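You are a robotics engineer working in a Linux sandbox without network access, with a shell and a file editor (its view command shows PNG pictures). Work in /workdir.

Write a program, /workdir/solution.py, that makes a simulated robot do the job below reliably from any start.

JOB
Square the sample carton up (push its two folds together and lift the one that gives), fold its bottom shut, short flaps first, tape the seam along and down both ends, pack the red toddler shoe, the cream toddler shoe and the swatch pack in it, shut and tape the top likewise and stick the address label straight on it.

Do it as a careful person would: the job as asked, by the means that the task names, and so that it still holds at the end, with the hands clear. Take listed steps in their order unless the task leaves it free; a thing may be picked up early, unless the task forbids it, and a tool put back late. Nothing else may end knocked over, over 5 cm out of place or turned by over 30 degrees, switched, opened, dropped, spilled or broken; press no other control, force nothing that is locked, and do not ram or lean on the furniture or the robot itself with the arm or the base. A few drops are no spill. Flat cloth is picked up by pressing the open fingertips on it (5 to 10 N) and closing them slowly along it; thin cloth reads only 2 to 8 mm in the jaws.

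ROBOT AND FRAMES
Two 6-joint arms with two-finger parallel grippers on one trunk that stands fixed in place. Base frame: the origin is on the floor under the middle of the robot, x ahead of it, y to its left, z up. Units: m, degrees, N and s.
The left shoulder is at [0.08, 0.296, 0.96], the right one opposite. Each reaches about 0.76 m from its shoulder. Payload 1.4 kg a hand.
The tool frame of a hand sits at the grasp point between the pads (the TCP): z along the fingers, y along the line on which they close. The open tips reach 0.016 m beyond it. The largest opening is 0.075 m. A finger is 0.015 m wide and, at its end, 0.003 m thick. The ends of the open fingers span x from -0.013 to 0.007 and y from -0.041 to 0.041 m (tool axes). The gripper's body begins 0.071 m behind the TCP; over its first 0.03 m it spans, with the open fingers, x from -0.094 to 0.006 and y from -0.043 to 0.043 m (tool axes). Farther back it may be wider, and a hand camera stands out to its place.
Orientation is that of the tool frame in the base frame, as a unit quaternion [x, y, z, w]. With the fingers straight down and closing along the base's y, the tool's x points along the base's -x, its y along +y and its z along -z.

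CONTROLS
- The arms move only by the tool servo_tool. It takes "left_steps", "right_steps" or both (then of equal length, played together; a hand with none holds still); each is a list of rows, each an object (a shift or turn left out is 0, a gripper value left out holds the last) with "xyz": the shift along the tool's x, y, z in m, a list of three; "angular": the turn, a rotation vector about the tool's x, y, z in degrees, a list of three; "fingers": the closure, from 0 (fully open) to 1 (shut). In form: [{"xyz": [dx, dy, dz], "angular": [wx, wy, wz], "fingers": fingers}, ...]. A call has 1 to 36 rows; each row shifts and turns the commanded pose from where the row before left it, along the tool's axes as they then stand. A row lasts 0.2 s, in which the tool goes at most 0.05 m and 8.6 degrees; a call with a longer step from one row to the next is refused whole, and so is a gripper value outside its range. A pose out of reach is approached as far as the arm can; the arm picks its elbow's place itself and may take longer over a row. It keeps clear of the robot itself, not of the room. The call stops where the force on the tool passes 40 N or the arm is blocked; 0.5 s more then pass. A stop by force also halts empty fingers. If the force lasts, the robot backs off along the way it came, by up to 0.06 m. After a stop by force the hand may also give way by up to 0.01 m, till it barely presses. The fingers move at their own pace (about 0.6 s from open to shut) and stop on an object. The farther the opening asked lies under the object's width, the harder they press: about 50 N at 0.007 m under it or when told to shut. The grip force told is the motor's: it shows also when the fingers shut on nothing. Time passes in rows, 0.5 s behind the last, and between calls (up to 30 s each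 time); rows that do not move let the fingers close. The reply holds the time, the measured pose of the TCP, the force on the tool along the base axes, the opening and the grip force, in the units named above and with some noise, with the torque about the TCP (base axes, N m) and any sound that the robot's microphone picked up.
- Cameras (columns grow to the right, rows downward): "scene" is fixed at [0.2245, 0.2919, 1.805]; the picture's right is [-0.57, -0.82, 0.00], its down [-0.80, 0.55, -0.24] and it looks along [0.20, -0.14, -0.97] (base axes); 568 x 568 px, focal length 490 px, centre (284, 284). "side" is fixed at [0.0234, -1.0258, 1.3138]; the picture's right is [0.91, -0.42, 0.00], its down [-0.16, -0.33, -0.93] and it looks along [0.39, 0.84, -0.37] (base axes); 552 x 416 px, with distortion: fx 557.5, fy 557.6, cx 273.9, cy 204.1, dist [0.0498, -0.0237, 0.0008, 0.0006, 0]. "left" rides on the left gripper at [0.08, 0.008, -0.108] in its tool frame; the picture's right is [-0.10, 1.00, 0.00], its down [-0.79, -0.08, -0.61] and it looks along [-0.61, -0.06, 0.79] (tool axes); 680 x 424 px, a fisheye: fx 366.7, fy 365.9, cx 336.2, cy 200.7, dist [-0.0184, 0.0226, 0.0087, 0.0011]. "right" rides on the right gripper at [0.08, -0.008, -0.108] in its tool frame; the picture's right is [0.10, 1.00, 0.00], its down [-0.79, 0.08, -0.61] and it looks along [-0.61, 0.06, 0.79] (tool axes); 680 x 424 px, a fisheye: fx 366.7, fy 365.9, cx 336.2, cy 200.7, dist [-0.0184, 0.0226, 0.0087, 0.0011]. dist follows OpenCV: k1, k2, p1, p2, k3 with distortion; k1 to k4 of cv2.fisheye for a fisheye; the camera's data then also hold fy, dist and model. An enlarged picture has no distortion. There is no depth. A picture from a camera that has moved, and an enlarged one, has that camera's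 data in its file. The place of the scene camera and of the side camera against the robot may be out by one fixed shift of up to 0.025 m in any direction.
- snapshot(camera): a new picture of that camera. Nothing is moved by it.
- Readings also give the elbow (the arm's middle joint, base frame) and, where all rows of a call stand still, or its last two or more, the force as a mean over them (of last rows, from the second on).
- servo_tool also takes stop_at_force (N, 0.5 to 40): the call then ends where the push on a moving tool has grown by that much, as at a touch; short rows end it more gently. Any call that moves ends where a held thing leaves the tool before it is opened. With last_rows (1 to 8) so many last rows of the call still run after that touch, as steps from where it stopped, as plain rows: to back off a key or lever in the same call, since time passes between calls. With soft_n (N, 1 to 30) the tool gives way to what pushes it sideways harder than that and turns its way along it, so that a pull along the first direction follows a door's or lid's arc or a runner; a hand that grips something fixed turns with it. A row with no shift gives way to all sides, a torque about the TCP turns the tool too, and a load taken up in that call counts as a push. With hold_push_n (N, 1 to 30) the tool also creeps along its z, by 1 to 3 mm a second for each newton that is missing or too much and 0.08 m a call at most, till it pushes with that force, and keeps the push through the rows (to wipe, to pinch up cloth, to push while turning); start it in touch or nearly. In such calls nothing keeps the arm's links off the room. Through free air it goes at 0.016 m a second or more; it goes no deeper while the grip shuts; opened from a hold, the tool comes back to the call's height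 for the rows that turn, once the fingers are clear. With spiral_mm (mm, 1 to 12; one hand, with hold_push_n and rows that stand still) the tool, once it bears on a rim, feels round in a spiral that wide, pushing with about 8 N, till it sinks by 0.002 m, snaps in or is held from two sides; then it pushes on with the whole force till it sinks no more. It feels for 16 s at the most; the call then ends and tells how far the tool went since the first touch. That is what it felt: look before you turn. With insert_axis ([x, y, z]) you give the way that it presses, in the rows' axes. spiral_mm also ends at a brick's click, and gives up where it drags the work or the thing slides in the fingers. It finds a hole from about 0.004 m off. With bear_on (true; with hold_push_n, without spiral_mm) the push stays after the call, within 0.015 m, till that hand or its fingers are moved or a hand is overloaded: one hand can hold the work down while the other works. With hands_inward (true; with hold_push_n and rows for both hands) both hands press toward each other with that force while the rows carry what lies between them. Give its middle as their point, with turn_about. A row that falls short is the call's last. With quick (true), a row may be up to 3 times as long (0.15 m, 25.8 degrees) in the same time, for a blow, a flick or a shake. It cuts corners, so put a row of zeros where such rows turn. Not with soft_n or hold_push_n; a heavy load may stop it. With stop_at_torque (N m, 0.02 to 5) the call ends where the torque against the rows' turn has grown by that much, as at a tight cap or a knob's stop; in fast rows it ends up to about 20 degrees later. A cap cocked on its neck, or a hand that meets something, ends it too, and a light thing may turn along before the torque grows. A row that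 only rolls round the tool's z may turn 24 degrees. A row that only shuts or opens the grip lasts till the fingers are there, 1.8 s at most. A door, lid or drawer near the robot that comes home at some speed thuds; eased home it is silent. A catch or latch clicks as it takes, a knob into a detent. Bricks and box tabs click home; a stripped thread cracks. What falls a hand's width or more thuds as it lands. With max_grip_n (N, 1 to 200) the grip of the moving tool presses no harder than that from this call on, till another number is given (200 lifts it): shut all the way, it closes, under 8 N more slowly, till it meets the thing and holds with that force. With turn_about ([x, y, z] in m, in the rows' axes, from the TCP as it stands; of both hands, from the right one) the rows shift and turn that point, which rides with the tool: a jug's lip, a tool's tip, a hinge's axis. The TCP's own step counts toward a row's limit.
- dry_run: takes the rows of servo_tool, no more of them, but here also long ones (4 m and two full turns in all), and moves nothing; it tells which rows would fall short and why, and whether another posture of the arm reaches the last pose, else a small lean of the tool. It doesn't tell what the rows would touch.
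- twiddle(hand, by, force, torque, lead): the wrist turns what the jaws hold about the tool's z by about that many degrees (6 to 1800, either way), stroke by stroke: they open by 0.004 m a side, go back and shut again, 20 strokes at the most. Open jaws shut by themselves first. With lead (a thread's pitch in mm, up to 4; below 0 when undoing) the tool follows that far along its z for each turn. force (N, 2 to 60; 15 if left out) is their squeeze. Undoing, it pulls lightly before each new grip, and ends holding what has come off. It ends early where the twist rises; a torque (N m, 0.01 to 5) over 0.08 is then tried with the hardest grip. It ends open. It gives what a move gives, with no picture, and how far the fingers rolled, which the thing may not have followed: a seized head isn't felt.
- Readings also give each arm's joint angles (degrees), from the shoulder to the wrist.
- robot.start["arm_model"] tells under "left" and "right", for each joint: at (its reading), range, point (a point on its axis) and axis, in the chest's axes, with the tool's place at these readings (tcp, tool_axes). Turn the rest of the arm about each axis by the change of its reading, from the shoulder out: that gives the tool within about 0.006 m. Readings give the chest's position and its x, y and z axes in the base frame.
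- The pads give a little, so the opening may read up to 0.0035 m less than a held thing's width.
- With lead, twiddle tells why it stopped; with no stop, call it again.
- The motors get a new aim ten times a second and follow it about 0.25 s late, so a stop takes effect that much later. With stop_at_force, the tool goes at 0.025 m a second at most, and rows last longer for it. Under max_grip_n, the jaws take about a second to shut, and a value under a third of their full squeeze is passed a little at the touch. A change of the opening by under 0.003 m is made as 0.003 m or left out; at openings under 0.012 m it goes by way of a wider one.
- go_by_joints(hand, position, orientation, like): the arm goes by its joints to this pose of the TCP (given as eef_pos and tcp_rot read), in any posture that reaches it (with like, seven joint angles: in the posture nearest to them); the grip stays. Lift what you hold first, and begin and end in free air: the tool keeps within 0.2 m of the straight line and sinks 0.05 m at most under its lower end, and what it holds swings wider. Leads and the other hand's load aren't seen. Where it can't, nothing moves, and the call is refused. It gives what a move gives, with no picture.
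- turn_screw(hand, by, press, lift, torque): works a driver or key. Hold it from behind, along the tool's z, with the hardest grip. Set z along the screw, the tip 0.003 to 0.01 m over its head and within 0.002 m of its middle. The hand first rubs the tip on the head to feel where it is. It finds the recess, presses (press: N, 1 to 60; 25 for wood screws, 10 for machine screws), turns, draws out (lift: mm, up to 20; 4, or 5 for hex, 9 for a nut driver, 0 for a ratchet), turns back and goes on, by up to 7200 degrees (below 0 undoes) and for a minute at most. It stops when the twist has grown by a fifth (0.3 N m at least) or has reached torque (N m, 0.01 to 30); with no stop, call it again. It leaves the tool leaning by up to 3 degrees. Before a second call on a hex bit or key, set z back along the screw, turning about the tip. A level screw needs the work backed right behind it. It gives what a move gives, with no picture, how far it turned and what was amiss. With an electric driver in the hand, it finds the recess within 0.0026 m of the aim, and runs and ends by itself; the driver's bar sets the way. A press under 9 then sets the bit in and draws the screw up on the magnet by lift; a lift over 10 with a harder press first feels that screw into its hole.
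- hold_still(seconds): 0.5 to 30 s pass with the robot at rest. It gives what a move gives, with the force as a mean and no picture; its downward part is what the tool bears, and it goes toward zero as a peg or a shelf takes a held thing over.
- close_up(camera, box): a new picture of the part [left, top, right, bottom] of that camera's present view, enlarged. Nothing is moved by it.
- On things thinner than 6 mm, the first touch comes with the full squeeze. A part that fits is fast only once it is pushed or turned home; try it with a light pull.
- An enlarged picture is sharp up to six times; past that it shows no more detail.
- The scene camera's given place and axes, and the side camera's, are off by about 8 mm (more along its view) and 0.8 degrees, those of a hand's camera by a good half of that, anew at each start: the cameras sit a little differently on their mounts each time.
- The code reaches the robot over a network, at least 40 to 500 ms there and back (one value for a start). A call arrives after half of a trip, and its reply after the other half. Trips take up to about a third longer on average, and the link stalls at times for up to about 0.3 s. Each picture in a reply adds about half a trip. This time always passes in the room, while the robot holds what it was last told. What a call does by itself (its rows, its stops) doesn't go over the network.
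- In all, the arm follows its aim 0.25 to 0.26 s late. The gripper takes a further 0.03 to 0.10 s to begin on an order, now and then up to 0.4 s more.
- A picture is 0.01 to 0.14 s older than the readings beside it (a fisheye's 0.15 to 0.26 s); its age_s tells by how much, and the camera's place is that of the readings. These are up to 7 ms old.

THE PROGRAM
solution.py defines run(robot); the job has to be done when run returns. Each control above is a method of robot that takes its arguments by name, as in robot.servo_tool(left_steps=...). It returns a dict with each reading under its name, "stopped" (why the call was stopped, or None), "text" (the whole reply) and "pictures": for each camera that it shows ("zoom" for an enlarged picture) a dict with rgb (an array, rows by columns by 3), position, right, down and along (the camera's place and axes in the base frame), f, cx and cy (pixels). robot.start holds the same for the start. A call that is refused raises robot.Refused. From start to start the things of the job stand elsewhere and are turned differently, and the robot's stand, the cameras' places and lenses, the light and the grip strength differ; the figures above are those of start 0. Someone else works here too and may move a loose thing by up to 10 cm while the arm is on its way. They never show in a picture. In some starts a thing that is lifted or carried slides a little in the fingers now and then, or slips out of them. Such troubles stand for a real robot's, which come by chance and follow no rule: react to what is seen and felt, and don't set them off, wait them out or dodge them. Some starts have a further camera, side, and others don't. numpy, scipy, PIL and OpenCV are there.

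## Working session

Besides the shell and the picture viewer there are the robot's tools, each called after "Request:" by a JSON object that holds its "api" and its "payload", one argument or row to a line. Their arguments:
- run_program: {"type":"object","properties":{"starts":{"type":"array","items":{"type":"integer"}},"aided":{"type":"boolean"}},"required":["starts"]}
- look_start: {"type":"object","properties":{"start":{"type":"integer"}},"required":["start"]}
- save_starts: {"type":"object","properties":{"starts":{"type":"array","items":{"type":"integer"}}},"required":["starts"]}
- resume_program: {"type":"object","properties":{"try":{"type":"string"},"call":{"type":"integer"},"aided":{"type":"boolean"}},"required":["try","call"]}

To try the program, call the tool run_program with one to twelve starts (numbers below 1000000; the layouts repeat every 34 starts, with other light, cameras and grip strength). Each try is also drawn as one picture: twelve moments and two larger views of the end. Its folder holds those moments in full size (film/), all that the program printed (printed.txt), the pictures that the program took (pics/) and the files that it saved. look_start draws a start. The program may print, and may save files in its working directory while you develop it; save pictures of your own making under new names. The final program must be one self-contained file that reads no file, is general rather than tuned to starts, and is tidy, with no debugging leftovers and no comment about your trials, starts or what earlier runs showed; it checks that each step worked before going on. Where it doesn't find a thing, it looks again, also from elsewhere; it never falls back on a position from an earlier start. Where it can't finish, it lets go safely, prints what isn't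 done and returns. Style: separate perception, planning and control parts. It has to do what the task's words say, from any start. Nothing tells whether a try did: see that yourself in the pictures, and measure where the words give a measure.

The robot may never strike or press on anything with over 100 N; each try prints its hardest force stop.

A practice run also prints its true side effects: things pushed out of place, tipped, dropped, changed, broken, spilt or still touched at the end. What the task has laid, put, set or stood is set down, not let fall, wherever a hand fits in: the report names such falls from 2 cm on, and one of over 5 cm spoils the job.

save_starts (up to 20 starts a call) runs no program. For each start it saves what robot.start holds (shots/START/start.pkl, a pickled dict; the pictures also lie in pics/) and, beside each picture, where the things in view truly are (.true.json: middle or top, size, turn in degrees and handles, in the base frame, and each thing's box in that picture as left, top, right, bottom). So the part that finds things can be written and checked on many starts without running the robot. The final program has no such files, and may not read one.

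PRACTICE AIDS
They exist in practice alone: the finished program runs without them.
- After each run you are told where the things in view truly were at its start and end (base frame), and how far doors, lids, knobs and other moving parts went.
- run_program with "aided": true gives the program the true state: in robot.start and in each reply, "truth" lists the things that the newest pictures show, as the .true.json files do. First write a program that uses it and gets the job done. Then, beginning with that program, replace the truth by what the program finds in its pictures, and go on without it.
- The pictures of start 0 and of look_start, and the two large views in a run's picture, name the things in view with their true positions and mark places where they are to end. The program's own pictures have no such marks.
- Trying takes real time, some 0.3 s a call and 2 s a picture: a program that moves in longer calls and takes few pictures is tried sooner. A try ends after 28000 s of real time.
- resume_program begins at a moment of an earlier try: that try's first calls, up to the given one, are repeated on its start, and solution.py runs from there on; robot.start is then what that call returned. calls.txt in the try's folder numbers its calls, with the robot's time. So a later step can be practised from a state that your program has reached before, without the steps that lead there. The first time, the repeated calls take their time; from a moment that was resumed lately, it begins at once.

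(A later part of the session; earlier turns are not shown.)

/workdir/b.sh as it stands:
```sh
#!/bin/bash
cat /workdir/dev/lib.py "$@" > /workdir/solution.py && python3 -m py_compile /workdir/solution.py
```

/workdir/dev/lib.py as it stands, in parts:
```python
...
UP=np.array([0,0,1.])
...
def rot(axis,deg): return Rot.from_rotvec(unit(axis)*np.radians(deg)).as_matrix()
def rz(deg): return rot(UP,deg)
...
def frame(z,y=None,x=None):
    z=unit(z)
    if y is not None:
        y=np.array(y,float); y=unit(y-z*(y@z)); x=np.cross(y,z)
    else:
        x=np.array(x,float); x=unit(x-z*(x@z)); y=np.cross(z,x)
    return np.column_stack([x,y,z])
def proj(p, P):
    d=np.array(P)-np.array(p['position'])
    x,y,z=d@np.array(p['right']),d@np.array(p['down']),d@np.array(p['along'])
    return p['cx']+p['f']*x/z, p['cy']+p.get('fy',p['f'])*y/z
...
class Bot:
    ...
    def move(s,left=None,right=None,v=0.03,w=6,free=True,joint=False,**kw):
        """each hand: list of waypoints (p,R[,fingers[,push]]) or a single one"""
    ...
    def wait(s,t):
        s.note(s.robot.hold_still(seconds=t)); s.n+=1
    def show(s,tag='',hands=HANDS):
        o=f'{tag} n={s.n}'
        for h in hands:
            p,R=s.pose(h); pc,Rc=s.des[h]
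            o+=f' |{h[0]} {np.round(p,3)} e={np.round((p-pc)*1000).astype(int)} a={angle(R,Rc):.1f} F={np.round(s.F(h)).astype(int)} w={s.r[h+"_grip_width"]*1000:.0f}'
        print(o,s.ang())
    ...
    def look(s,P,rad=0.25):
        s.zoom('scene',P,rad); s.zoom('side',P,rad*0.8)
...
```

Request:
{"api": "resume_program", "payload": {
  "try": "runs/010_start5",
  "call": 16,
  "aided": true
}}

```text
start 5: the program ran to its end; ended at 69 s after 19 calls; force stops 0; side effects: none; picture: runs/011_start5/film.png
truly, at the start (base frame, m): sample carton middle [0.483, -0.041, 0.742], turned -91.0 degrees; toddler shoe middle [0.395, 0.424, 0.762], turned 2.0 degrees; sample carton inside top [0.439, -0.04, 0.828], turned -91.0 degrees; toddler shoe middle [0.384, 0.321, 0.763], turned 11.0 degrees; swatch pack middle [0.578, 0.352, 0.752], turned 60.0 degrees; address label middle [0.439, -0.43, 0.815], turned -91.0 degrees; label feeder middle [0.465, -0.43, 0.777], turned -91.0 degrees; red tape gun middle [0.502, 0.148, 0.769], turned 9.0 degrees; sample carton left bottom flap middle [0.394, -0.003, 0.749], turned to 0.0 degrees (shut 90.0, open 0.0); sample carton right bottom flap middle [0.388, -0.243, 0.745], turned to -0.0 degrees (shut 90.0, open 0.0); sample carton back bottom flap middle [0.385, -0.208, 0.752], turned to 0.0 degrees (shut 90.0, open 0.0); sample carton front bottom flap middle [0.389, -0.038, 0.742], turned to 0.0 degrees (shut 90.0, open 0.0); sample carton left wall middle [0.484, -0.006, 0.749], turned to 2.0 degrees (shut 90.0, open 0.0); sample carton right wall middle [0.478, -0.246, 0.745], turned to 2.0 degrees (shut 90.0, open 0.0); sample carton back wall middle [0.479, -0.211, 0.752], turned to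 178.0 degrees (shut 90.0, open 0.0); sample carton left top flap middle [0.574, -0.008, 0.749], turned to 0.0 degrees (shut 90.0, open 0.0)
truly, at the end (base frame, m): sample carton middle [0.479, -0.08, 0.742], turned -94.0 degrees; toddler shoe middle [0.395, 0.424, 0.762], turned 2.0 degrees; sample carton inside top [0.435, -0.077, 0.828], turned -94.0 degrees; toddler shoe middle [0.384, 0.321, 0.763], turned 11.0 degrees; swatch pack middle [0.578, 0.352, 0.752], turned 60.0 degrees; address label middle [0.439, -0.43, 0.815], turned -91.0 degrees; sample carton back wall middle [0.471, -0.204, 0.861], turned to 137.2 degrees (shut 90.0, open 0.0); red tape gun middle [0.507, 0.159, 0.769], turned 11.0 degrees; sample carton left wall middle [0.483, -0.021, 0.803], turned to 42.8 degrees (shut 90.0, open 0.0); sample carton back top flap middle [0.565, -0.21, 0.861], turned to 0.1 degrees (shut 90.0, open 0.0); sample carton back bottom flap middle [0.377, -0.198, 0.861], turned to 0.0 degrees (shut 90.0, open 0.0); sample carton left bottom flap middle [0.393, -0.015, 0.803], turned to -0.0 degrees (shut 90.0, open 0.0); sample carton left top flap middle [0.573, -0.027, 0.802], turned to 0.8 degrees (shut 90.0, open 0.0); sample carton right wall middle [0.467, -0.263, 0.8], turned to 42.8 degrees (shut 90.0, open 0.0); sample carton right top flap middle [0.557, -0.269, 0.8], turned to 0.0 degrees (shut 90.0, open 0.0); sample carton right bottom flap middle [0.378, -0.257, 0.8], turned to 0.0 degrees (shut 90.0, open 0.0)
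truly, parts that move: sample carton left bottom flap turns from 90 (shut) to 0 (open) degrees: 0 at the start, 0 to 0 on the way, -0 at the end; sample carton right bottom flap turns from 90 (shut) to 0 (open) degrees: -0 at the start, -0 to -0 on the way, 0 at the end; sample carton back bottom flap turns from 90 (shut) to 0 (open) degrees: 0 at the start, 0 to 0 on the way, 0 at the end; sample carton front bottom flap turns from 90 (shut) to 0 (open) degrees: 0 at the start, 0 to 0.6 on the way, 0.6 at the end; sample carton left wall turns from 90 (shut) to 0 (open) degrees: 2 at the start, 2 to 108 on the way, 42.8 at the end; sample carton right wall turns from 90 (shut) to 0 (open) degrees: 2 at the start, 2 to 108 on the way, 42.8 at the end; sample carton back wall turns from 90 (shut) to 0 (open) degrees: 178 at the start, 72 to 178 on the way, 137.2 at the end; sample carton left top flap turns from 90 (shut) to 0 (open) degrees: 0 at the start, 0 to 0.8 on the way, 0.8 at the end
/workdir/runs/011_start5 ['.link', 'solution.py', 'printed.txt']
75 n=1 |l [0.491 0.081 0.755] e=[ 0 -1  0] a=0.4 F=[1 1 0] w=0 |r [ 0.479 -0.216  0.919] e=[ 0  5 10] a=1.4 F=[-4 -2  0] w=0 W75 B[0 0 0 0] T[0 ? ? 0]
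rel n=2 |r [ 0.477 -0.298  0.861] e=[ 3 14  5] a=2.9 F=[ 0 -1  1] w=0 W42 B[0 0 ? 0] T[0 ? ? 0]
wait n=3 W42 B[0 0 ? 0] T[0 ? ? 0]
90 n=4 |l [0.489 0.08  0.755] e=[-2 -2  0] a=0.9 F=[2 3 2] w=0 |r [ 0.481 -0.171  0.929] e=[ 0  7 14] a=1.8 F=[-5 -4 -1] w=0 W91 B[0 0 0 0] T[0 ? ? 0]
rel n=5 |r [ 0.475 -0.268  0.888] e=[-1 12  3] a=2.6 F=[3 0 1] w=0 W57 B[0 0 0 0] T[0 ? ? 0]
wait n=6 W57 B[0 0 0 0] T[0 ? ? 0]
100 n=7 |l [0.488 0.079 0.755] e=[-3 -3  0] a=1.1 F=[1 2 0] w=0 |r [ 0.481 -0.15   0.928] e=[-2 -1 16] a=0.8 F=[-4 -6 -1] w=0 W105 B[0 0 0 0] T[0 ? ? 0]
rel n=8 |r [ 0.476 -0.242  0.902] e=[-1 14  2] a=3.0 F=[3 0 0] w=0 W71 B[0 0 0 0] T[0 ? ? 0]
wait n=9 W71 B[0 0 0 0] T[0 ? ? 0]
110 n=10 |l [0.483 0.073 0.756] e=[-8 -9  0] a=2.5 F=[0 1 1] w=0 |r [ 0.48  -0.111  0.925] e=[-4 10 20] a=1.2 F=[-4 -2  0] w=0 W108 B[0 0 1 0] T[1 ? ? 0]
rel n=11 |r [ 0.479 -0.216  0.92 ] e=[ 1 13 11] a=3.5 F=[2 1 0] w=0 W59 B[0 0 1 0] T[1 ? ? 0]
wait n=12 W43 B[0 0 1 0] T[1 ? ? 0]
120 n=13 |l [0.483 0.073 0.756] e=[-8 -9  0] a=2.5 F=[0 1 0] w=0 |r [ 0.485 -0.077  0.913] e=[ 0 19 20] a=3.9 F=[-5 -4 -2] w=0 W43 B[0 ? 1 0] T[1 ? 0 0]
rel n=14 |r [ 0.482 -0.184  0.919] e=[ 2 16  5] a=3.6 F=[6 1 1] w=0 W43 B[0 0 1 0] T[1 ? ? 0]
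wait n=15 W43 B[0 0 1 0] T[1 ? ? 0]
```

```bash
cd /workdir && cat >> dev/lib.py <<'EOF'
def carton(b):
    """true frame of the front wall: origin, X (left->right), Y (bottom->top), Z (front->back), wall angle"""
    th=[abs(o-b.T[k]['now']) for k,o in (('right wall',0),('left wall',0),('back wall',180)) if k in b.fresh]
    def fit(t):
        c,s=math.cos(math.radians(t)),math.sin(math.radians(t)); u=np.array([c,0,s]); n=np.array([-s,0,c]); A=[];B=[]
        L=np.array([-.12,0,.0018]); Rr=np.array([.12,0,.0018]); Y=np.array([0,1.,0])
        mid={'front':np.zeros(3),'left':L+.085*u+.0018*n,'right':Rr+.085*u-.0018*n,'back':.17*u+[0,0,.0036]}
        for k,m in mid.items():
            if k+' wall' in b.fresh: A.append(m);B.append(b.T[k+' wall']['centre'])
            for e,sg in (('bottom',-1),('top',1)):
                if f'{k} {e} flap' in b.fresh: A.append(m+Y*sg*(.0505 if k in('front','back') else .0468));B.append(b.T[f'{k} {e} flap']['pivot'])
        if 'inside' in b.fresh: A.append(np.array([0,-.0445,.0865]));B.append(b.T['inside']['top'])
        A=np.array(A);B=np.array(B); R,e=Rot.align_vectors(B-B.mean(0),A-A.mean(0)); R=R.as_matrix()
        return e,B.mean(0)-R@A.mean(0),R,t
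    e,o,R,t=min((fit(t) for t in (th[:1] or range(2,178,2))),key=lambda x:x[0])
    return o,R[:,0],R[:,1],R[:,2],t
EOF
cat > dev/e5.py <<'EOF'
def run(robot):
    b=Bot(robot)
    o,ex,ey,ez,t=carton(b)
    Rr=rot(ex,10)@frame(-UP,y=-ex); b.at['right']=np.array([0,0,0.016])
    def arc(a,r=0.14,off=0.005):
        lean=np.clip(115-a,0,70); R=rot(ey,lean)@Rr
        a=math.radians(a); return (o+ex*0.12+(ex*math.cos(a)+UP*math.sin(a))*r+(ex*math.sin(a)-UP*math.cos(a))*off-R[:,2]*0.016,R,1)
    b.move(right=(b.des['right'][0]+ex*0.08,None,1),v=0.015,free=False); b.show('rel',['right']); b.wait(3); b.show('wait',[])
    b.move(right=(o+ex*0.305+UP*0.03,None,1),v=0.015,free=False); b.show('',['right'])
    def edge(a):
        a=math.radians(a); return (o+ex*0.124+(ex*math.cos(a)+UP*math.sin(a))*0.17+UP*0.002,Rr,1)
    b.move(right=[edge(a) for a in range(10,91,10)],v=0.015,free=False); b.show(90)
    b.wait(10); b.show('held',['right'])
    b.move(right=(b.des['right'][0]+ex*0.15,None,1),v=0.015,free=False); b.show('rel',['right']); b.wait(3); b.show('wait',[]); b.wait(10); b.show('wait',[])
    o,ex,ey,ez,t=carton(b)
    b.move(right=[(edge(t-10)[0]+ex*.02,Rr,1)]+[edge(a) for a in np.linspace(t-10,70,5)]+[arc(a) for a in range(80,116,5)],v=0.015,free=False); b.show(115)
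    b.look(o+UP*.08,0.27)
    b.move(right=[arc(a) for a in range(110,79,-10)]+[(edge(60)[0]+ex*.07,Rr,1)],v=0.015,free=False); b.show('rel',['right']); b.wait(3); b.show('wait',[])
EOF
./b.sh dev/e5.py
```

```text
(no output)
```

Request:
{"api": "resume_program", "payload": {
  "try": "runs/010_start5",
  "call": 16,
  "aided": true
}}

```text
start 5: the program ran to its end; ended at 88 s after 16 calls; force stops 0; side effects: none; picture: runs/012_start5/film.png
truly, at the start (base frame, m): sample carton middle [0.483, -0.041, 0.742], turned -91.0 degrees; toddler shoe middle [0.395, 0.424, 0.762], turned 2.0 degrees; sample carton inside top [0.439, -0.04, 0.828], turned -91.0 degrees; toddler shoe middle [0.384, 0.321, 0.763], turned 11.0 degrees; swatch pack middle [0.578, 0.352, 0.752], turned 60.0 degrees; address label middle [0.439, -0.43, 0.815], turned -91.0 degrees; label feeder middle [0.465, -0.43, 0.777], turned -91.0 degrees; red tape gun middle [0.502, 0.148, 0.769], turned 9.0 degrees; sample carton left bottom flap middle [0.394, -0.003, 0.749], turned to 0.0 degrees (shut 90.0, open 0.0); sample carton right bottom flap middle [0.388, -0.243, 0.745], turned to -0.0 degrees (shut 90.0, open 0.0); sample carton back bottom flap middle [0.385, -0.208, 0.752], turned to 0.0 degrees (shut 90.0, open 0.0); sample carton front bottom flap middle [0.389, -0.038, 0.742], turned to 0.0 degrees (shut 90.0, open 0.0); sample carton left wall middle [0.484, -0.006, 0.749], turned to 2.0 degrees (shut 90.0, open 0.0); sample carton right wall middle [0.478, -0.246, 0.745], turned to 2.0 degrees (shut 90.0, open 0.0); sample carton back wall middle [0.479, -0.211, 0.752], turned to 178.0 degrees (shut 90.0, open 0.0); sample carton left top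 flap middle [0.574, -0.008, 0.749], turned to 0.0 degrees (shut 90.0, open 0.0)
truly, at the end (base frame, m): sample carton middle [0.484, -0.058, 0.742], turned -90.0 degrees; toddler shoe middle [0.395, 0.424, 0.762], turned 2.0 degrees; sample carton inside top [0.44, -0.058, 0.828], turned -90.0 degrees; toddler shoe middle [0.384, 0.321, 0.763], turned 11.0 degrees; swatch pack middle [0.578, 0.352, 0.752], turned 60.0 degrees; address label middle [0.439, -0.43, 0.815], turned -91.0 degrees; sample carton left wall middle [0.484, -0.023, 0.749], turned to 2.2 degrees (shut 90.0, open 0.0); red tape gun middle [0.507, 0.159, 0.769], turned 11.0 degrees; sample carton left top flap middle [0.574, -0.024, 0.749], turned to -0.0 degrees (shut 90.0, open 0.0); sample carton left bottom flap middle [0.395, -0.022, 0.749], turned to 0.0 degrees (shut 90.0, open 0.0); sample carton front top flap middle [0.578, -0.059, 0.742], turned to 0.4 degrees (shut 90.0, open 0.0); sample carton right wall middle [0.482, -0.263, 0.745], turned to 2.2 degrees (shut 90.0, open 0.0); sample carton front bottom flap middle [0.39, -0.057, 0.742], turned to 0.1 degrees (shut 90.0, open 0.0); label feeder middle [0.465, -0.43, 0.777], turned -91.0 degrees; sample carton back wall middle [0.483, -0.228, 0.752], turned to 177.8 degrees (shut 90.0, open 0.0); sample carton right bottom flap middle [0.392, -0.262, 0.745], turned to 0.1 degrees (shut 90.0, open 0.0)
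truly, parts that move: sample carton left bottom flap turns from 90 (shut) to 0 (open) degrees: 0 at the start, 0 to 0 on the way, 0 at the end; sample carton right bottom flap turns from 90 (shut) to 0 (open) degrees: -0 at the start, -0.1 to 0.1 on the way, 0.1 at the end; sample carton back bottom flap turns from 90 (shut) to 0 (open) degrees: 0 at the start, 0 to 0 on the way, 0 at the end; sample carton front bottom flap turns from 90 (shut) to 0 (open) degrees: 0 at the start, 0 to 0.1 on the way, 0.1 at the end; sample carton left wall turns from 90 (shut) to 0 (open) degrees: 2 at the start, 2 to 59.8 on the way, 2.2 at the end; sample carton right wall turns from 90 (shut) to 0 (open) degrees: 2 at the start, 2 to 59.8 on the way, 2.2 at the end; sample carton back wall turns from 90 (shut) to 0 (open) degrees: 178 at the start, 120.2 to 178 on the way, 177.8 at the end; sample carton left top flap turns from 90 (shut) to 0 (open) degrees: 0 at the start, 0 to 0 on the way, -0 at the end
rel n=1 |r [ 0.481 -0.32   0.896] e=[ 4 16 -2] a=3.9 F=[-1  0  0] w=0 W10 B[0 ? 0 ?] T[0 -0 0 ?]
wait n=2 W10 B[0 ? 0 ?] T[0 -0 0 ?]
 n=3 |r [ 0.479 -0.325  0.775] e=[ 4 26  4] a=3.9 F=[-1 -1  1] w=0 W4 B[0 -0 ? 0] T[0 -0 ? ?]
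90 n=4 |l [0.486 0.073 0.757] e=[-6 -9  2] a=2.2 F=[2 0 1] w=0 |r [ 0.482 -0.152  0.93 ] e=[-1 18 16] a=3.7 F=[-5 -3 -1] w=0 W4 B[0 ? 0 0] T[0 ? 0 0]
held n=5 |r [ 0.482 -0.152  0.93 ] e=[-1 18 16] a=3.7 F=[-5 -3 -2] w=0 W4 B[0 ? 0 0] T[0 ? 0 0]
rel n=6 |r [ 0.477 -0.304  0.911] e=[ 1 16 -2] a=3.9 F=[4 0 1] w=0 W4 B[0 -0 0 ?] T[0 ? 0 ?]
wait n=7 W4 B[0 -0 0 ?] T[0 ? 0 ?]
wait n=8 W4 B[0 -0 0 ?] T[0 ? 0 ?]
115 n=10 |l [0.486 0.07  0.764] e=[ -5 -12   8] a=3.3 F=[0 1 2] w=0 |r [ 0.48  -0.098  0.906] e=[-1 22 19] a=4.3 F=[-4 -3 -2] w=0 W2 B[0 ? 0 0] T[0 ? 0 0]
rel n=15 |r [ 0.486 -0.316  0.895] e=[ 5 17  4] a=4.0 F=[-3  0  0] w=0 W2 B[0 0 0 ?] T[0 ? 0 ?]
wait n=16 W2 B[0 0 0 ?] T[0 ? 0 ?]
```

```bash
cd /workdir
head -3 runs/012_start5/calls.txt; tail -2 runs/012_start5/calls.txt
cat > dev/rec.py <<'EOF'
import pickle as _pk, cv2 as _cv
class _Rec:
    def __init__(s,robot,res):
        s._r=robot; s.Refused=robot.Refused; s._f=open('log.pkl','wb'); s._old=[]; s.calls=0
        if res:
            with open('/workdir/'+res[0]+'/log.pkl','rb') as f: s._old=[_pk.load(f) for i in range(int(res[1])+1)]
            first=s._old.pop(0); s.start=s._code(first[2],False)
        else: s.start=robot.start; first=('start',{},s._code(robot.start,True))
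        _pk.dump(first,s._f)
    @staticmethod
    def _code(r,enc):
        f=(lambda a:_cv.imencode('.png',np.asarray(a,np.uint8))[1]) if enc else (lambda a:_cv.imdecode(a,1))
        return {**r,'pictures':{k:{**p,'rgb':f(p['rgb'])} for k,p in r.get('pictures',{}).items()}}
    def __getattr__(s,name):
        def call(**kw):
            if s._old:
                e=s._old.pop(0); assert e[0]==name,(s.calls,e[0],name)
                if not s._old: print('==== live from call',s.calls+1)
                r=s._code(e[2],False)
            else:
                r=getattr(s._r,name)(**kw); e=(name,kw,s._code(r,True))
            s.calls+=1; s.truth=r.get('truth'); _pk.dump(e,s._f); s._f.flush(); return r
        return call
_run=run
def run(robot): _run(_Rec(robot,_RES))
EOF
cat > b.sh <<'EOF'
#!/bin/bash
cd /workdir; (cat dev/lib.py "$@"; echo "_RES='$RES'.split()"; cat dev/rec.py) > solution.py && python3 -m py_compile solution.py
EOF
cat > /tmp/t.py <<'EOF'
exec(open('/workdir/dev/lib.py').read())
import pickle,cv2
# average top view of the gun in its own frame
acc=[]
for k in (2,4,5,8,28,29):
    s=pickle.load(open(f'/workdir/shots/{k}/start.pkl','rb')); c=s['pictures']['scene']
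    g={2:(.511,.14,8),4:(.587,.207,4),5:(.502,.148,9),8:(.4,.232,9),28:(.439,.264,16),29:(.417,.173,12)}[k]
    u,v=np.meshgrid(np.arange(-170,170,.5)/1000,np.arange(80,-80,-.5)/1000)
    P=np.stack([u,v,0*u],-1)@rz(g[2]).T+[g[0],g[1],0.793]
    x,y=proj(c,P); im=cv2.remap(c['rgb'],np.float32(x-.5),np.float32(y-.5),cv2.INTER_CUBIC)
    for a in range(-150,151,50): cv2.line(im,(340+2*a,0),(340+2*a,320),(0,255,255))
    for a in range(-50,51,50): cv2.line(im,(0,160+2*a),(680,160+2*a),(0,255,255))
    acc.append(im)
cv2.imwrite('/workdir/pics/a.png',np.vstack([np.hstack(acc[:2]),np.hstack(acc[2:4])])[...,::-1])
EOF
python3 /tmp/t.py; ls runs/003_start4/pics runs/005_start5/pics 2>&1 | head
```

```text
1 2.8 s servo_tool
2 5.3 s servo_tool
3 7.1 s servo_tool
31 83.8 s servo_tool
32 87.5 s hold_still
ls: cannot access 'runs/003_start4/pics': No such file or directory
ls: cannot access 'runs/005_start5/pics': No such file or directory
```

View /workdir/pics/a.png

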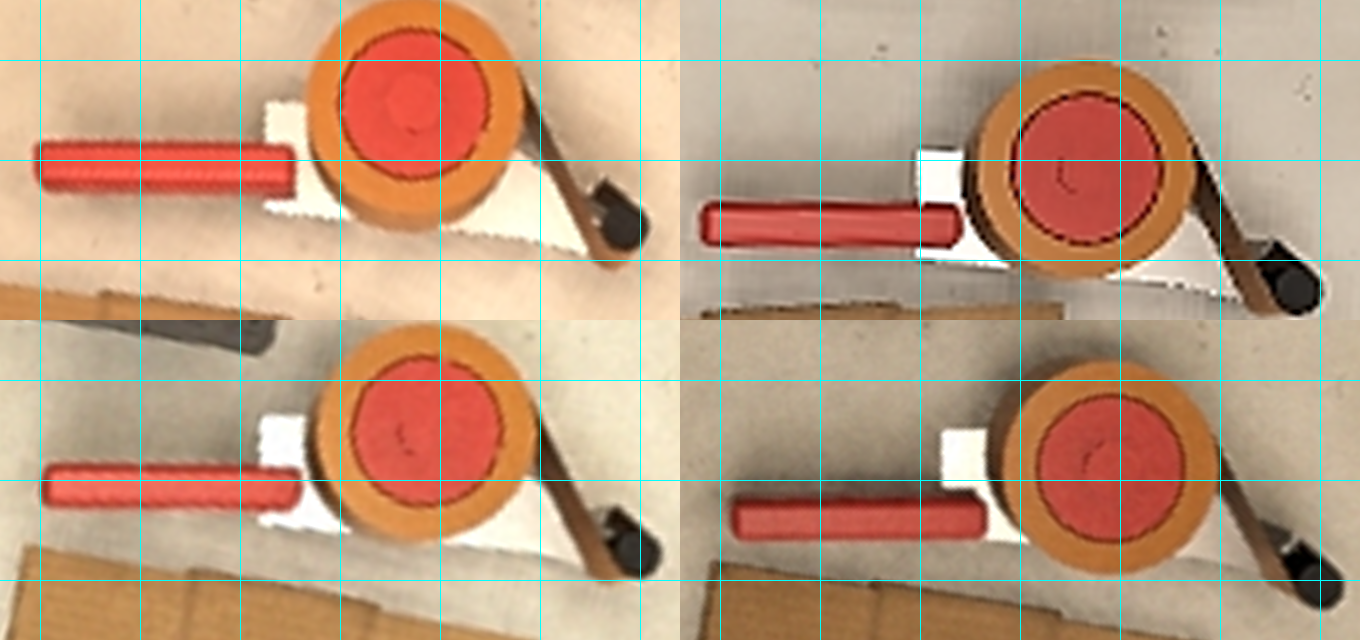

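```bash
cd /workdir && ls dev runs && cat b.sh && cat dev/rec.py
```

```text
dev:
e1.py
e2.py
e3.py
e4.py
e5.py
lib.py
rec.py

runs:
003_start4
004_start4
005_start5
006_start5
007_start12
007_start5
007_start8
008_start5
009_start5
010_start5
011_start5
012_start5
#!/bin/bash
cd /workdir; (cat dev/lib.py "$@"; echo "_RES='$RES'.split()"; cat dev/rec.py) > solution.py && python3 -m py_compile solution.py
import pickle as _pk, cv2 as _cv
class _Rec:
    def __init__(s,robot,res):
        s._r=robot; s.Refused=robot.Refused; s._f=open('log.pkl','wb'); s._old=[]; s.calls=0
        if res:
            with open('/workdir/'+res[0]+'/log.pkl','rb') as f: s._old=[_pk.load(f) for i in range(int(res[1])+1)]
            first=s._old.pop(0); s.start=s._code(first[2],False)
        else: s.start=robot.start; first=('start',{},s._code(robot.start,True))
        _pk.dump(first,s._f)
    @staticmethod
    def _code(r,enc):
        f=(lambda a:_cv.imencode('.png',np.asarray(a,np.uint8))[1]) if enc else (lambda a:_cv.imdecode(a,1))
        return {**r,'pictures':{k:{**p,'rgb':f(p['rgb'])} for k,p in r.get('pictures',{}).items()}}
    def __getattr__(s,name):
        def call(**kw):
            if s._old:
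                e=s._old.pop(0); assert e[0]==name,(s.calls,e[0],name)
                if not s._old: print('==== live from call',s.calls+1)
                r=s._code(e[2],False)
            else:
                r=getattr(s._r,name)(**kw); e=(name,kw,s._code(r,True))
            s.calls+=1; s.truth=r.get('truth'); _pk.dump(e,s._f); s._f.flush(); return r
        return call
_run=run
def run(robot): _run(_Rec(robot,_RES))
```

```bash
cd /workdir && cat dev/lib.py && cat dev/e3.py
```

```text
import numpy as np, json, math, re
from scipy.spatial.transform import Rotation as Rot
np.set_printoptions(precision=4, suppress=True, linewidth=160)
TABLE=0.74
UP=np.array([0,0,1.])
def unit(v):
    v=np.array(v,float); return v/np.linalg.norm(v)
def rot(axis,deg): return Rot.from_rotvec(unit(axis)*np.radians(deg)).as_matrix()
def rz(deg): return rot(UP,deg)
DOWN=np.diag([-1.,1,-1])
def frame(z,y=None,x=None):
    z=unit(z)
    if y is not None:
        y=np.array(y,float); y=unit(y-z*(y@z)); x=np.cross(y,z)
    else:
        x=np.array(x,float); x=unit(x-z*(x@z)); y=np.cross(z,x)
    return np.column_stack([x,y,z])
def proj(p, P):
    d=np.array(P)-np.array(p['position'])
    x,y,z=d@np.array(p['right']),d@np.array(p['down']),d@np.array(p['along'])
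    return p['cx']+p['f']*x/z, p['cy']+p.get('fy',p['f'])*y/z
# ---- kinematics
SIDE={'left':1,'right':-1}
LIM=np.array([[-148,173],[-88,118],[2,175],[-88,88],[2,178],[-118,118.]])
L1,L2,A2,L3=0.264,0.25224,13.76,0.0739
TIP=np.array([0.0441,0,0.1664])
def fk_points(h,q):
    s=SIDE[h]; B=np.array([0.06,0.3*s,0.96]); H=rz(-s*q[0])
    e=lambda a: H@np.array([math.sin(math.radians(a)),0,math.cos(math.radians(a))])
    j2=B+H@np.array([0.02,0,0]); j3=j2+L1*e(q[1]); j4=j3+L2*e(q[1]+q[2]-A2)
    pitch=q[1]+q[2]+q[3]; w=j4+L3*e(pitch)
    R=H@rot([0,1,0],pitch)@rot([1,0,0],-s*(q[4]-90))@rz(-s*q[5])
    return j2,j3,j4,w,w+R@TIP,R
def fk(h,q):
    return fk_points(h,q)[4:]
def ik(h,p,R):
    s=SIDE[h]; w=np.array(p)-R@TIP-np.array([0.06,0.3*s,0.96])
    head=math.degrees(math.atan2(w[1],w[0])); M=rz(-head)@R
    z=M[:,2]; side=math.degrees(math.asin(np.clip(-z[1],-1,1)))
    pitch=math.degrees(math.atan2(z[0],z[2]))
    if pitch<-45: pitch+=360
    N=(rot([0,1,0],pitch)@rot([1,0,0],side)).T@M
    roll=math.degrees(math.atan2(N[1,0],N[0,0]))
    r=math.hypot(w[0],w[1])-0.02-L3*math.sin(math.radians(pitch)); v=w[2]-L3*math.cos(math.radians(pitch))
    d=math.hypot(r,v); c=(d*d-L1*L1-L2*L2)/(2*L1*L2)
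    if abs(c)>1: return None
    b=math.acos(c); q2=math.degrees(math.atan2(r,v)-math.atan2(L2*math.sin(b),L1+L2*math.cos(b)))
    q3=math.degrees(b)+A2
    return np.array([-s*head,q2,q3,pitch-q2-q3,90-s*side,-s*roll])
def margin(h,p,R):
    q=ik(h,p,R)
    if q is None: return -99
    m=np.minimum(q-LIM[:,0],LIM[:,1]-q); m[2]=min(m[2],q[2]-A2-10)
    return m.min()
# ---- motion
HANDS=('left','right')
DEAD=np.array([0.33,0.9,0.85,0.85,0.8,0.85])
KP=np.radians([80,80,80,10,10,10.])
def jac(h,q):
    p,R=fk(h,q); J=np.zeros((6,6))
    for j in range(6):
        p2,R2=fk(h,q+np.eye(6)[j]*0.01); J[:3,j]=(p2-p)/np.radians(.01); J[3:,j]=Rot.from_matrix(R2@R.T).as_rotvec()/np.radians(.01)
    return J
def slerp(R0,R1,t): return R0@Rot.from_rotvec(Rot.from_matrix(R0.T@R1).as_rotvec()*t).as_matrix()
def angle(R0,R1): return np.degrees(Rot.from_matrix(R0.T@R1).magnitude())
class Bot:
    def __init__(s,robot):
        s.robot=robot; s.r=robot.start; s.cams=dict(robot.start.get('pictures',{})); s.T={}; s.n=0
        if 'time' not in s.r: s.wait(0.5)
        s.note(s.r)
        s.cmd={h:s.pose(h) for h in HANDS}; s.des=dict(s.cmd); s.sg={h:np.zeros(6) for h in HANDS}
        s.P={h:np.ones(6)*9 for h in HANDS}; s.push={h:np.zeros(3) for h in HANDS}; s.at={h:np.zeros(3) for h in HANDS}; s.load={h:None for h in HANDS}
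    def note(s,r):
        if 'time' in r: s.r=r
        s.fresh=set()
        for t in r.get('truth',[]):
            n=t['name']
            if n=='toddler shoe': n='red shoe' if t['size'][2]<0.0445 else 'cream shoe'
            n=n.replace('sample carton ',''); s.T[n]=t; s.fresh.add(n)
    def pose(s,h): return np.array(s.r[h+'_eef_pos']),Rot.from_quat(s.r[h+'_tcp_rot']).as_matrix()
    def q(s,h): return np.delete(np.array(s.r[h+'_joint angles']),2)
    def F(s,h): return np.array(s.r[h+'_contact_force'])
    def tau(s,h): return jac(h,s.q(h)).T@np.r_[s.F(h),s.r[h+'_wrist_torque']]
    def lean(s,h,q,R,push):
        W=np.r_[push,np.cross(R@s.at[h],push)]
        if s.load[h] is not None:
            f=UP*s.load[h][0]; W+=np.r_[f,np.cross(R@s.load[h][1],f)]
        return jac(h,q).T@W/KP if W.any() else np.zeros(6)
    def move(s,left=None,right=None,v=0.03,w=6,free=True,joint=False,**kw):
        """each hand: list of waypoints (p,R[,fingers[,push]]) or a single one"""
        ways={h:([x] if isinstance(x,tuple) else list(x)) for h,x in (('left',left),('right',right)) if x is not None}
        n=max(len(x) for x in ways.values())
        for h in ways: ways[h]+= [ways[h][-1]]*(n-len(ways[h]))
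        path={h:[(*s.des[h],None,s.push[h])] for h in ways}
        for i in range(n):
            k=1; seg={}
            for h in ways:
                wp=tuple(ways[h][i])+(None,None); c=path[h][-1]
                seg[h]=(c[0] if wp[0] is None else np.array(wp[0],float),c[1] if wp[1] is None else wp[1],wp[2],c[3] if wp[3] is None else np.array(wp[3],float))
                k=max(k,math.ceil(np.linalg.norm(seg[h][0]-c[0])/v-1e-6),math.ceil(angle(c[1],seg[h][1])/w-1e-6))
                if joint: k=max(k,math.ceil(np.abs(ik(h,*seg[h][:2])-ik(h,*c[:2])).max()/w))
            for h in ways:
                p,R,g,f=seg[h]; p0,R0,_,f0=path[h][-1]
                for j in range(1,k+1):
                    t=j/k
                    if joint: pp,RR=fk(h,ik(h,p0,R0)*(1-t)+t*ik(h,p,R))
                    else:
                        RR=slerp(R0,R,t); pp=(p0+R0@s.at[h])*(1-t)+(p+R@s.at[h])*t-RR@s.at[h]
                    path[h].append((pp,RR,g,f0+(f-f0)*t))
        C={h:[] for h in ways}
        for h in ways:
            Q=[]
            for p,R,g,f in path[h]:
                q=ik(h,p,R)
                if q is None: raise RuntimeError(f'unreachable {h} {p}')
                Q.append(q)
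            Q=np.array(Q); bad=np.maximum(LIM[:,0]+1-Q[1:],Q[1:]-LIM[:,1]+1).max(0)
            if bad.max()>0: print('   ! limit',h,np.round(bad.clip(0),1))
            qp=s.q(h); sg=s.sg[h].copy()
            for i in range(len(Q)):
                p,R,g,f=path[h][i]; d=Q[max(i,1)]-(qp if free else Q[max(i,1)-1])
                mv=np.abs(d)>(0.12 if free else 0.03); sg=np.where(mv,np.sign(d),sg)
                if i>0: qp=np.where(mv,Q[i],qp)
                qc=np.clip((qp if free else Q[i])+DEAD*sg+s.lean(h,Q[i],R,f),LIM[:,0]+.3,LIM[:,1]-.3)
                C[h].append((fk(h,qc),qc,path[h][i],sg,qp if free else Q[i]))
        rows={h:[] for h in ways}; info={h:[] for h in ways}; cur={h:s.cmd[h] for h in ways}
        for i in range(len(C[next(iter(ways))])):
            k=max(max(1,math.ceil(np.linalg.norm(C[h][i][0][0]-cur[h][0])/0.049),math.ceil(angle(C[h][i][0][1],cur[h][1])/8.5)) for h in ways)
            for h in ways:
                (p1,R1),(p0,R0)=C[h][i][0],cur[h]
                for j in range(1,k+1):
                    p,R=p0+(p1-p0)*j/k,slerp(R0,R1,j/k); pc,Rc=cur[h]
                    row={'xyz':[float(x) for x in Rc.T@(p-pc)],'angular':[float(x) for x in np.degrees(Rot.from_matrix(Rc.T@R).as_rotvec())]}
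                    if C[h][i][2][2] is not None: row['fingers']=float(C[h][i][2][2])
                    rows[h].append(row); cur[h]=(p,R); info[h].append(((p,R),)+C[h][i][1:])
        if not kw.get('stop_at_force'):
            for h in ways: rows[h]+=[{'xyz':[0,0,0]}]; info[h]+=info[h][-1:]
        N=len(next(iter(rows.values())))
        for a in range(0,N,36):
            r=s.robot.servo_tool(**{h+'_steps':rows[h][a:a+36] for h in ways},**kw); s.note(r); s.n+=1
            extra=[l for l in r['text'].split('\n') if not l.startswith(('left_','right_','time','chest')) and 'joints allow' not in l]
            if extra or r['stopped']: print('   !',s.n,[e[:(60 if 'as much as was asked' in e else 300)] for e in extra] or r['stopped'])
            for h in ways:
                last=info[h][min(a+35,N-1)]
                if r['stopped']:
                    pts=[s.cmd[h]]+[x[0] for x in info[h][a:a+36]]; pm=s.pose(h)[0]; best=None
                    m=re.search(r'row (\d+)',r['stopped']); top=int(m.group(1)) if m else len(pts)-1
                    for i in range(max(0,top-4),min(top,len(pts)-1)):
                        d=pts[i+1][0]-pts[i][0]; t=np.clip((pm-pts[i][0])@d/(d@d+1e-12),0,1); e=np.linalg.norm(pts[i][0]+t*d-pm)
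                        if best is None or e<=best[0]: best=(e,i,t)
                    _,i,t=best; s.cmd[h]=(pts[i][0]+t*(pts[i+1][0]-pts[i][0]),slerp(pts[i][1],pts[i+1][1],t))
                    s.des[h]=(pm,info[h][a+i][2][1]); s.sg[h]=info[h][a+i][3]; s.P[h]+=4
                    continue
                s.cmd[h]=last[0]; s.des[h]=last[2][:2]; s.push[h]=last[2][3]; s.sg[h]=last[3]; s.P[h]+=0.25
                if any(l.startswith(h+' hand out of reach') for l in extra) or 'hold_push_n' in kw or 'soft_n' in kw:
                    s.cmd[h]=s.des[h]=s.pose(h); s.P[h]+=9; r['stopped']=r['stopped'] or 'short'
                elif free and a+36>=N:
                    if free==2: s.P[h]+=3
                    K=s.P[h]/(s.P[h]+1); s.P[h]*=1-K; s.cmd[h]=fk(h,last[1]+K*np.clip(s.q(h)-last[4],-2.5,2.5))
            if r['stopped']: return r
        return r
    def by(s,h,d,g=None,push=None,**kw):
        return s.move(**{h:(s.des[h][0]+np.array(d),None,g,push)},**kw)
    def grip(s,h,g,**kw):
        r=s.robot.servo_tool(**{h+'_steps':[{'fingers':g}]},**kw); s.note(r); s.n+=1; return r
    def settle(s,*hands,n=2,tol=0.002):
        for i in range(n):
            hs=[h for h in hands if np.linalg.norm(s.pose(h)[0]-s.des[h][0])>tol]
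            if hs: s.move(**{h:(None,None) for h in hs},free=2)
    def wait(s,t):
        s.note(s.robot.hold_still(seconds=t)); s.n+=1
    def show(s,tag='',hands=HANDS):
        o=f'{tag} n={s.n}'
        for h in hands:
            p,R=s.pose(h); pc,Rc=s.des[h]
            o+=f' |{h[0]} {np.round(p,3)} e={np.round((p-pc)*1000).astype(int)} a={angle(R,Rc):.1f} F={np.round(s.F(h)).astype(int)} w={s.r[h+"_grip_width"]*1000:.0f}'
        print(o,s.ang())
    def ang(s):
        ks=['right wall']+[a+' '+b+' flap' for b in('bottom','top') for a in ('left','right','front','back')]
        wall=[f'{abs(o-s.T[k]["now"]):.0f}' for k,o in (('right wall',0),('left wall',0),('back wall',180)) if k in s.fresh]+['?']
        v=[f'{s.T[k]["now"]+0:.0f}' if k in s.fresh else '?' for k in ks[1:]]
        return f'W{wall[0]} B['+' '.join(v[:4])+'] T['+' '.join(v[4:])+']'
    def snap(s,cam):
        r=s.robot.snapshot(camera=cam); s.note(r); s.n+=1; s.cams[cam]=r['pictures'][cam]; return s.cams[cam]
    def zoom(s,cam,P,rad):
        if cam not in s.cams: s.snap(cam)
        c=s.cams[cam]; u,v=proj(c,P); d=(np.array(P)-np.array(c['position']))@np.array(c['along']); r=c['f']*rad/d
        H,W=c['rgb'].shape[:2]; rx=min(r*W/H,W/2); r=min(r,H/2)
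        u=np.clip(u,rx,W-rx); v=np.clip(v,r,H-r)
        r=s.robot.close_up(camera=cam,box=[int(u-rx),int(v-r),int(u+rx),int(v+r)]); s.note(r); s.n+=1
        return r['pictures']['zoom']
    def look(s,P,rad=0.25):
        s.zoom('scene',P,rad); s.zoom('side',P,rad*0.8)
def flat_frame(b):
    t=b.T['inside']; a=t['yaw']; ex=rz(a)@[1,0,0]; ey=np.cross(UP,ex)
    o=np.array(t['top'])+0.0445*ey; o[2]=TABLE
    return o,ex,ey
def carton(b):
    """true frame of the front wall: origin, X (left->right), Y (bottom->top), Z (front->back), wall angle"""
    th=[abs(o-b.T[k]['now']) for k,o in (('right wall',0),('left wall',0),('back wall',180)) if k in b.fresh]
    def fit(t):
        c,s=math.cos(math.radians(t)),math.sin(math.radians(t)); u=np.array([c,0,s]); n=np.array([-s,0,c]); A=[];B=[]
        L=np.array([-.12,0,.0018]); Rr=np.array([.12,0,.0018]); Y=np.array([0,1.,0])
        mid={'front':np.zeros(3),'left':L+.085*u+.0018*n,'right':Rr+.085*u-.0018*n,'back':.17*u+[0,0,.0036]}
        for k,m in mid.items():
            if k+' wall' in b.fresh: A.append(m);B.append(b.T[k+' wall']['centre'])
            for e,sg in (('bottom',-1),('top',1)):
                if f'{k} {e} flap' in b.fresh: A.append(m+Y*sg*(.0505 if k in('front','back') else .0468));B.append(b.T[f'{k} {e} flap']['pivot'])
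        if 'inside' in b.fresh: A.append(np.array([0,-.0445,.0865]));B.append(b.T['inside']['top'])
        A=np.array(A);B=np.array(B); R,e=Rot.align_vectors(B-B.mean(0),A-A.mean(0)); R=R.as_matrix()
        return e,B.mean(0)-R@A.mean(0),R,t
    e,o,R,t=min((fit(t) for t in (th[:1] or range(2,178,2))),key=lambda x:x[0])
    return o,R[:,0],R[:,1],R[:,2],t
def run(robot):
    b=Bot(robot)
    o,ex,ey=flat_frame(b)
    R=frame(-UP,y=-ex)
    Rr=rot(ex,10)@R; Rl=rot(ey,-27)@Rr
    print(Rl[:,2])
    pl=o-ex*(0.12+0.015); pr=o+ex*(0.29+0.018)
    b.move(left=(pl+UP*0.16,Rr,1),right=(pr+UP*0.16,Rr,1)); b.show()
    b.move(left=(pl+UP*0.03,Rr,1),right=(pr+UP*0.03,Rr,1),v=0.02); b.show()
    b.move(left=(pl+UP*0.014,Rr,1,-UP*3),right=(pr+UP*0.014,Rr,1,-UP*3),v=0.005,free=False); b.show()
    b.at['left']=np.array([0,0,0.016])
    b.move(left=(b.des['left'][0]+ex*0.016,Rl,1,ex*6-UP*2),right=(b.des['right'][0]-ex*0.008,None,1,-ex*6-UP*2),v=0.003,free=False); b.show()
    b.zoom('left',b.pose('left')[0],0.04) if 0 else robot.close_up(camera='left',box=[270,110,390,190])
    b.move(right=(b.des['right'][0]+UP*0.02,None,1,-ex*6+UP*2),v=0.005,free=False); b.show()
    for f in (10,13,16,19,22,25,28,32):
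        if b.T['left wall']['now']>4: break
        b.move(left=(None,None,1,ex*f-UP*3),right=(None,None,1,-ex*f+UP*2),free=False); b.show(f)
    hinge=o+ex*0.125
    for a,f in ((12,10),(20,8),(30,6),(45,4),(60,3)):
        p=hinge+ex*0.175*math.cos(math.radians(a)); p[2]=0.75+0.17*math.sin(math.radians(a))
        b.move(left=(None,None,1,ex*f-UP*3),right=(p,None,1,-ex*f),v=0.01,free=False); b.show(a)
    b.look(o+ex*0.085+UP*.08,0.27)
```

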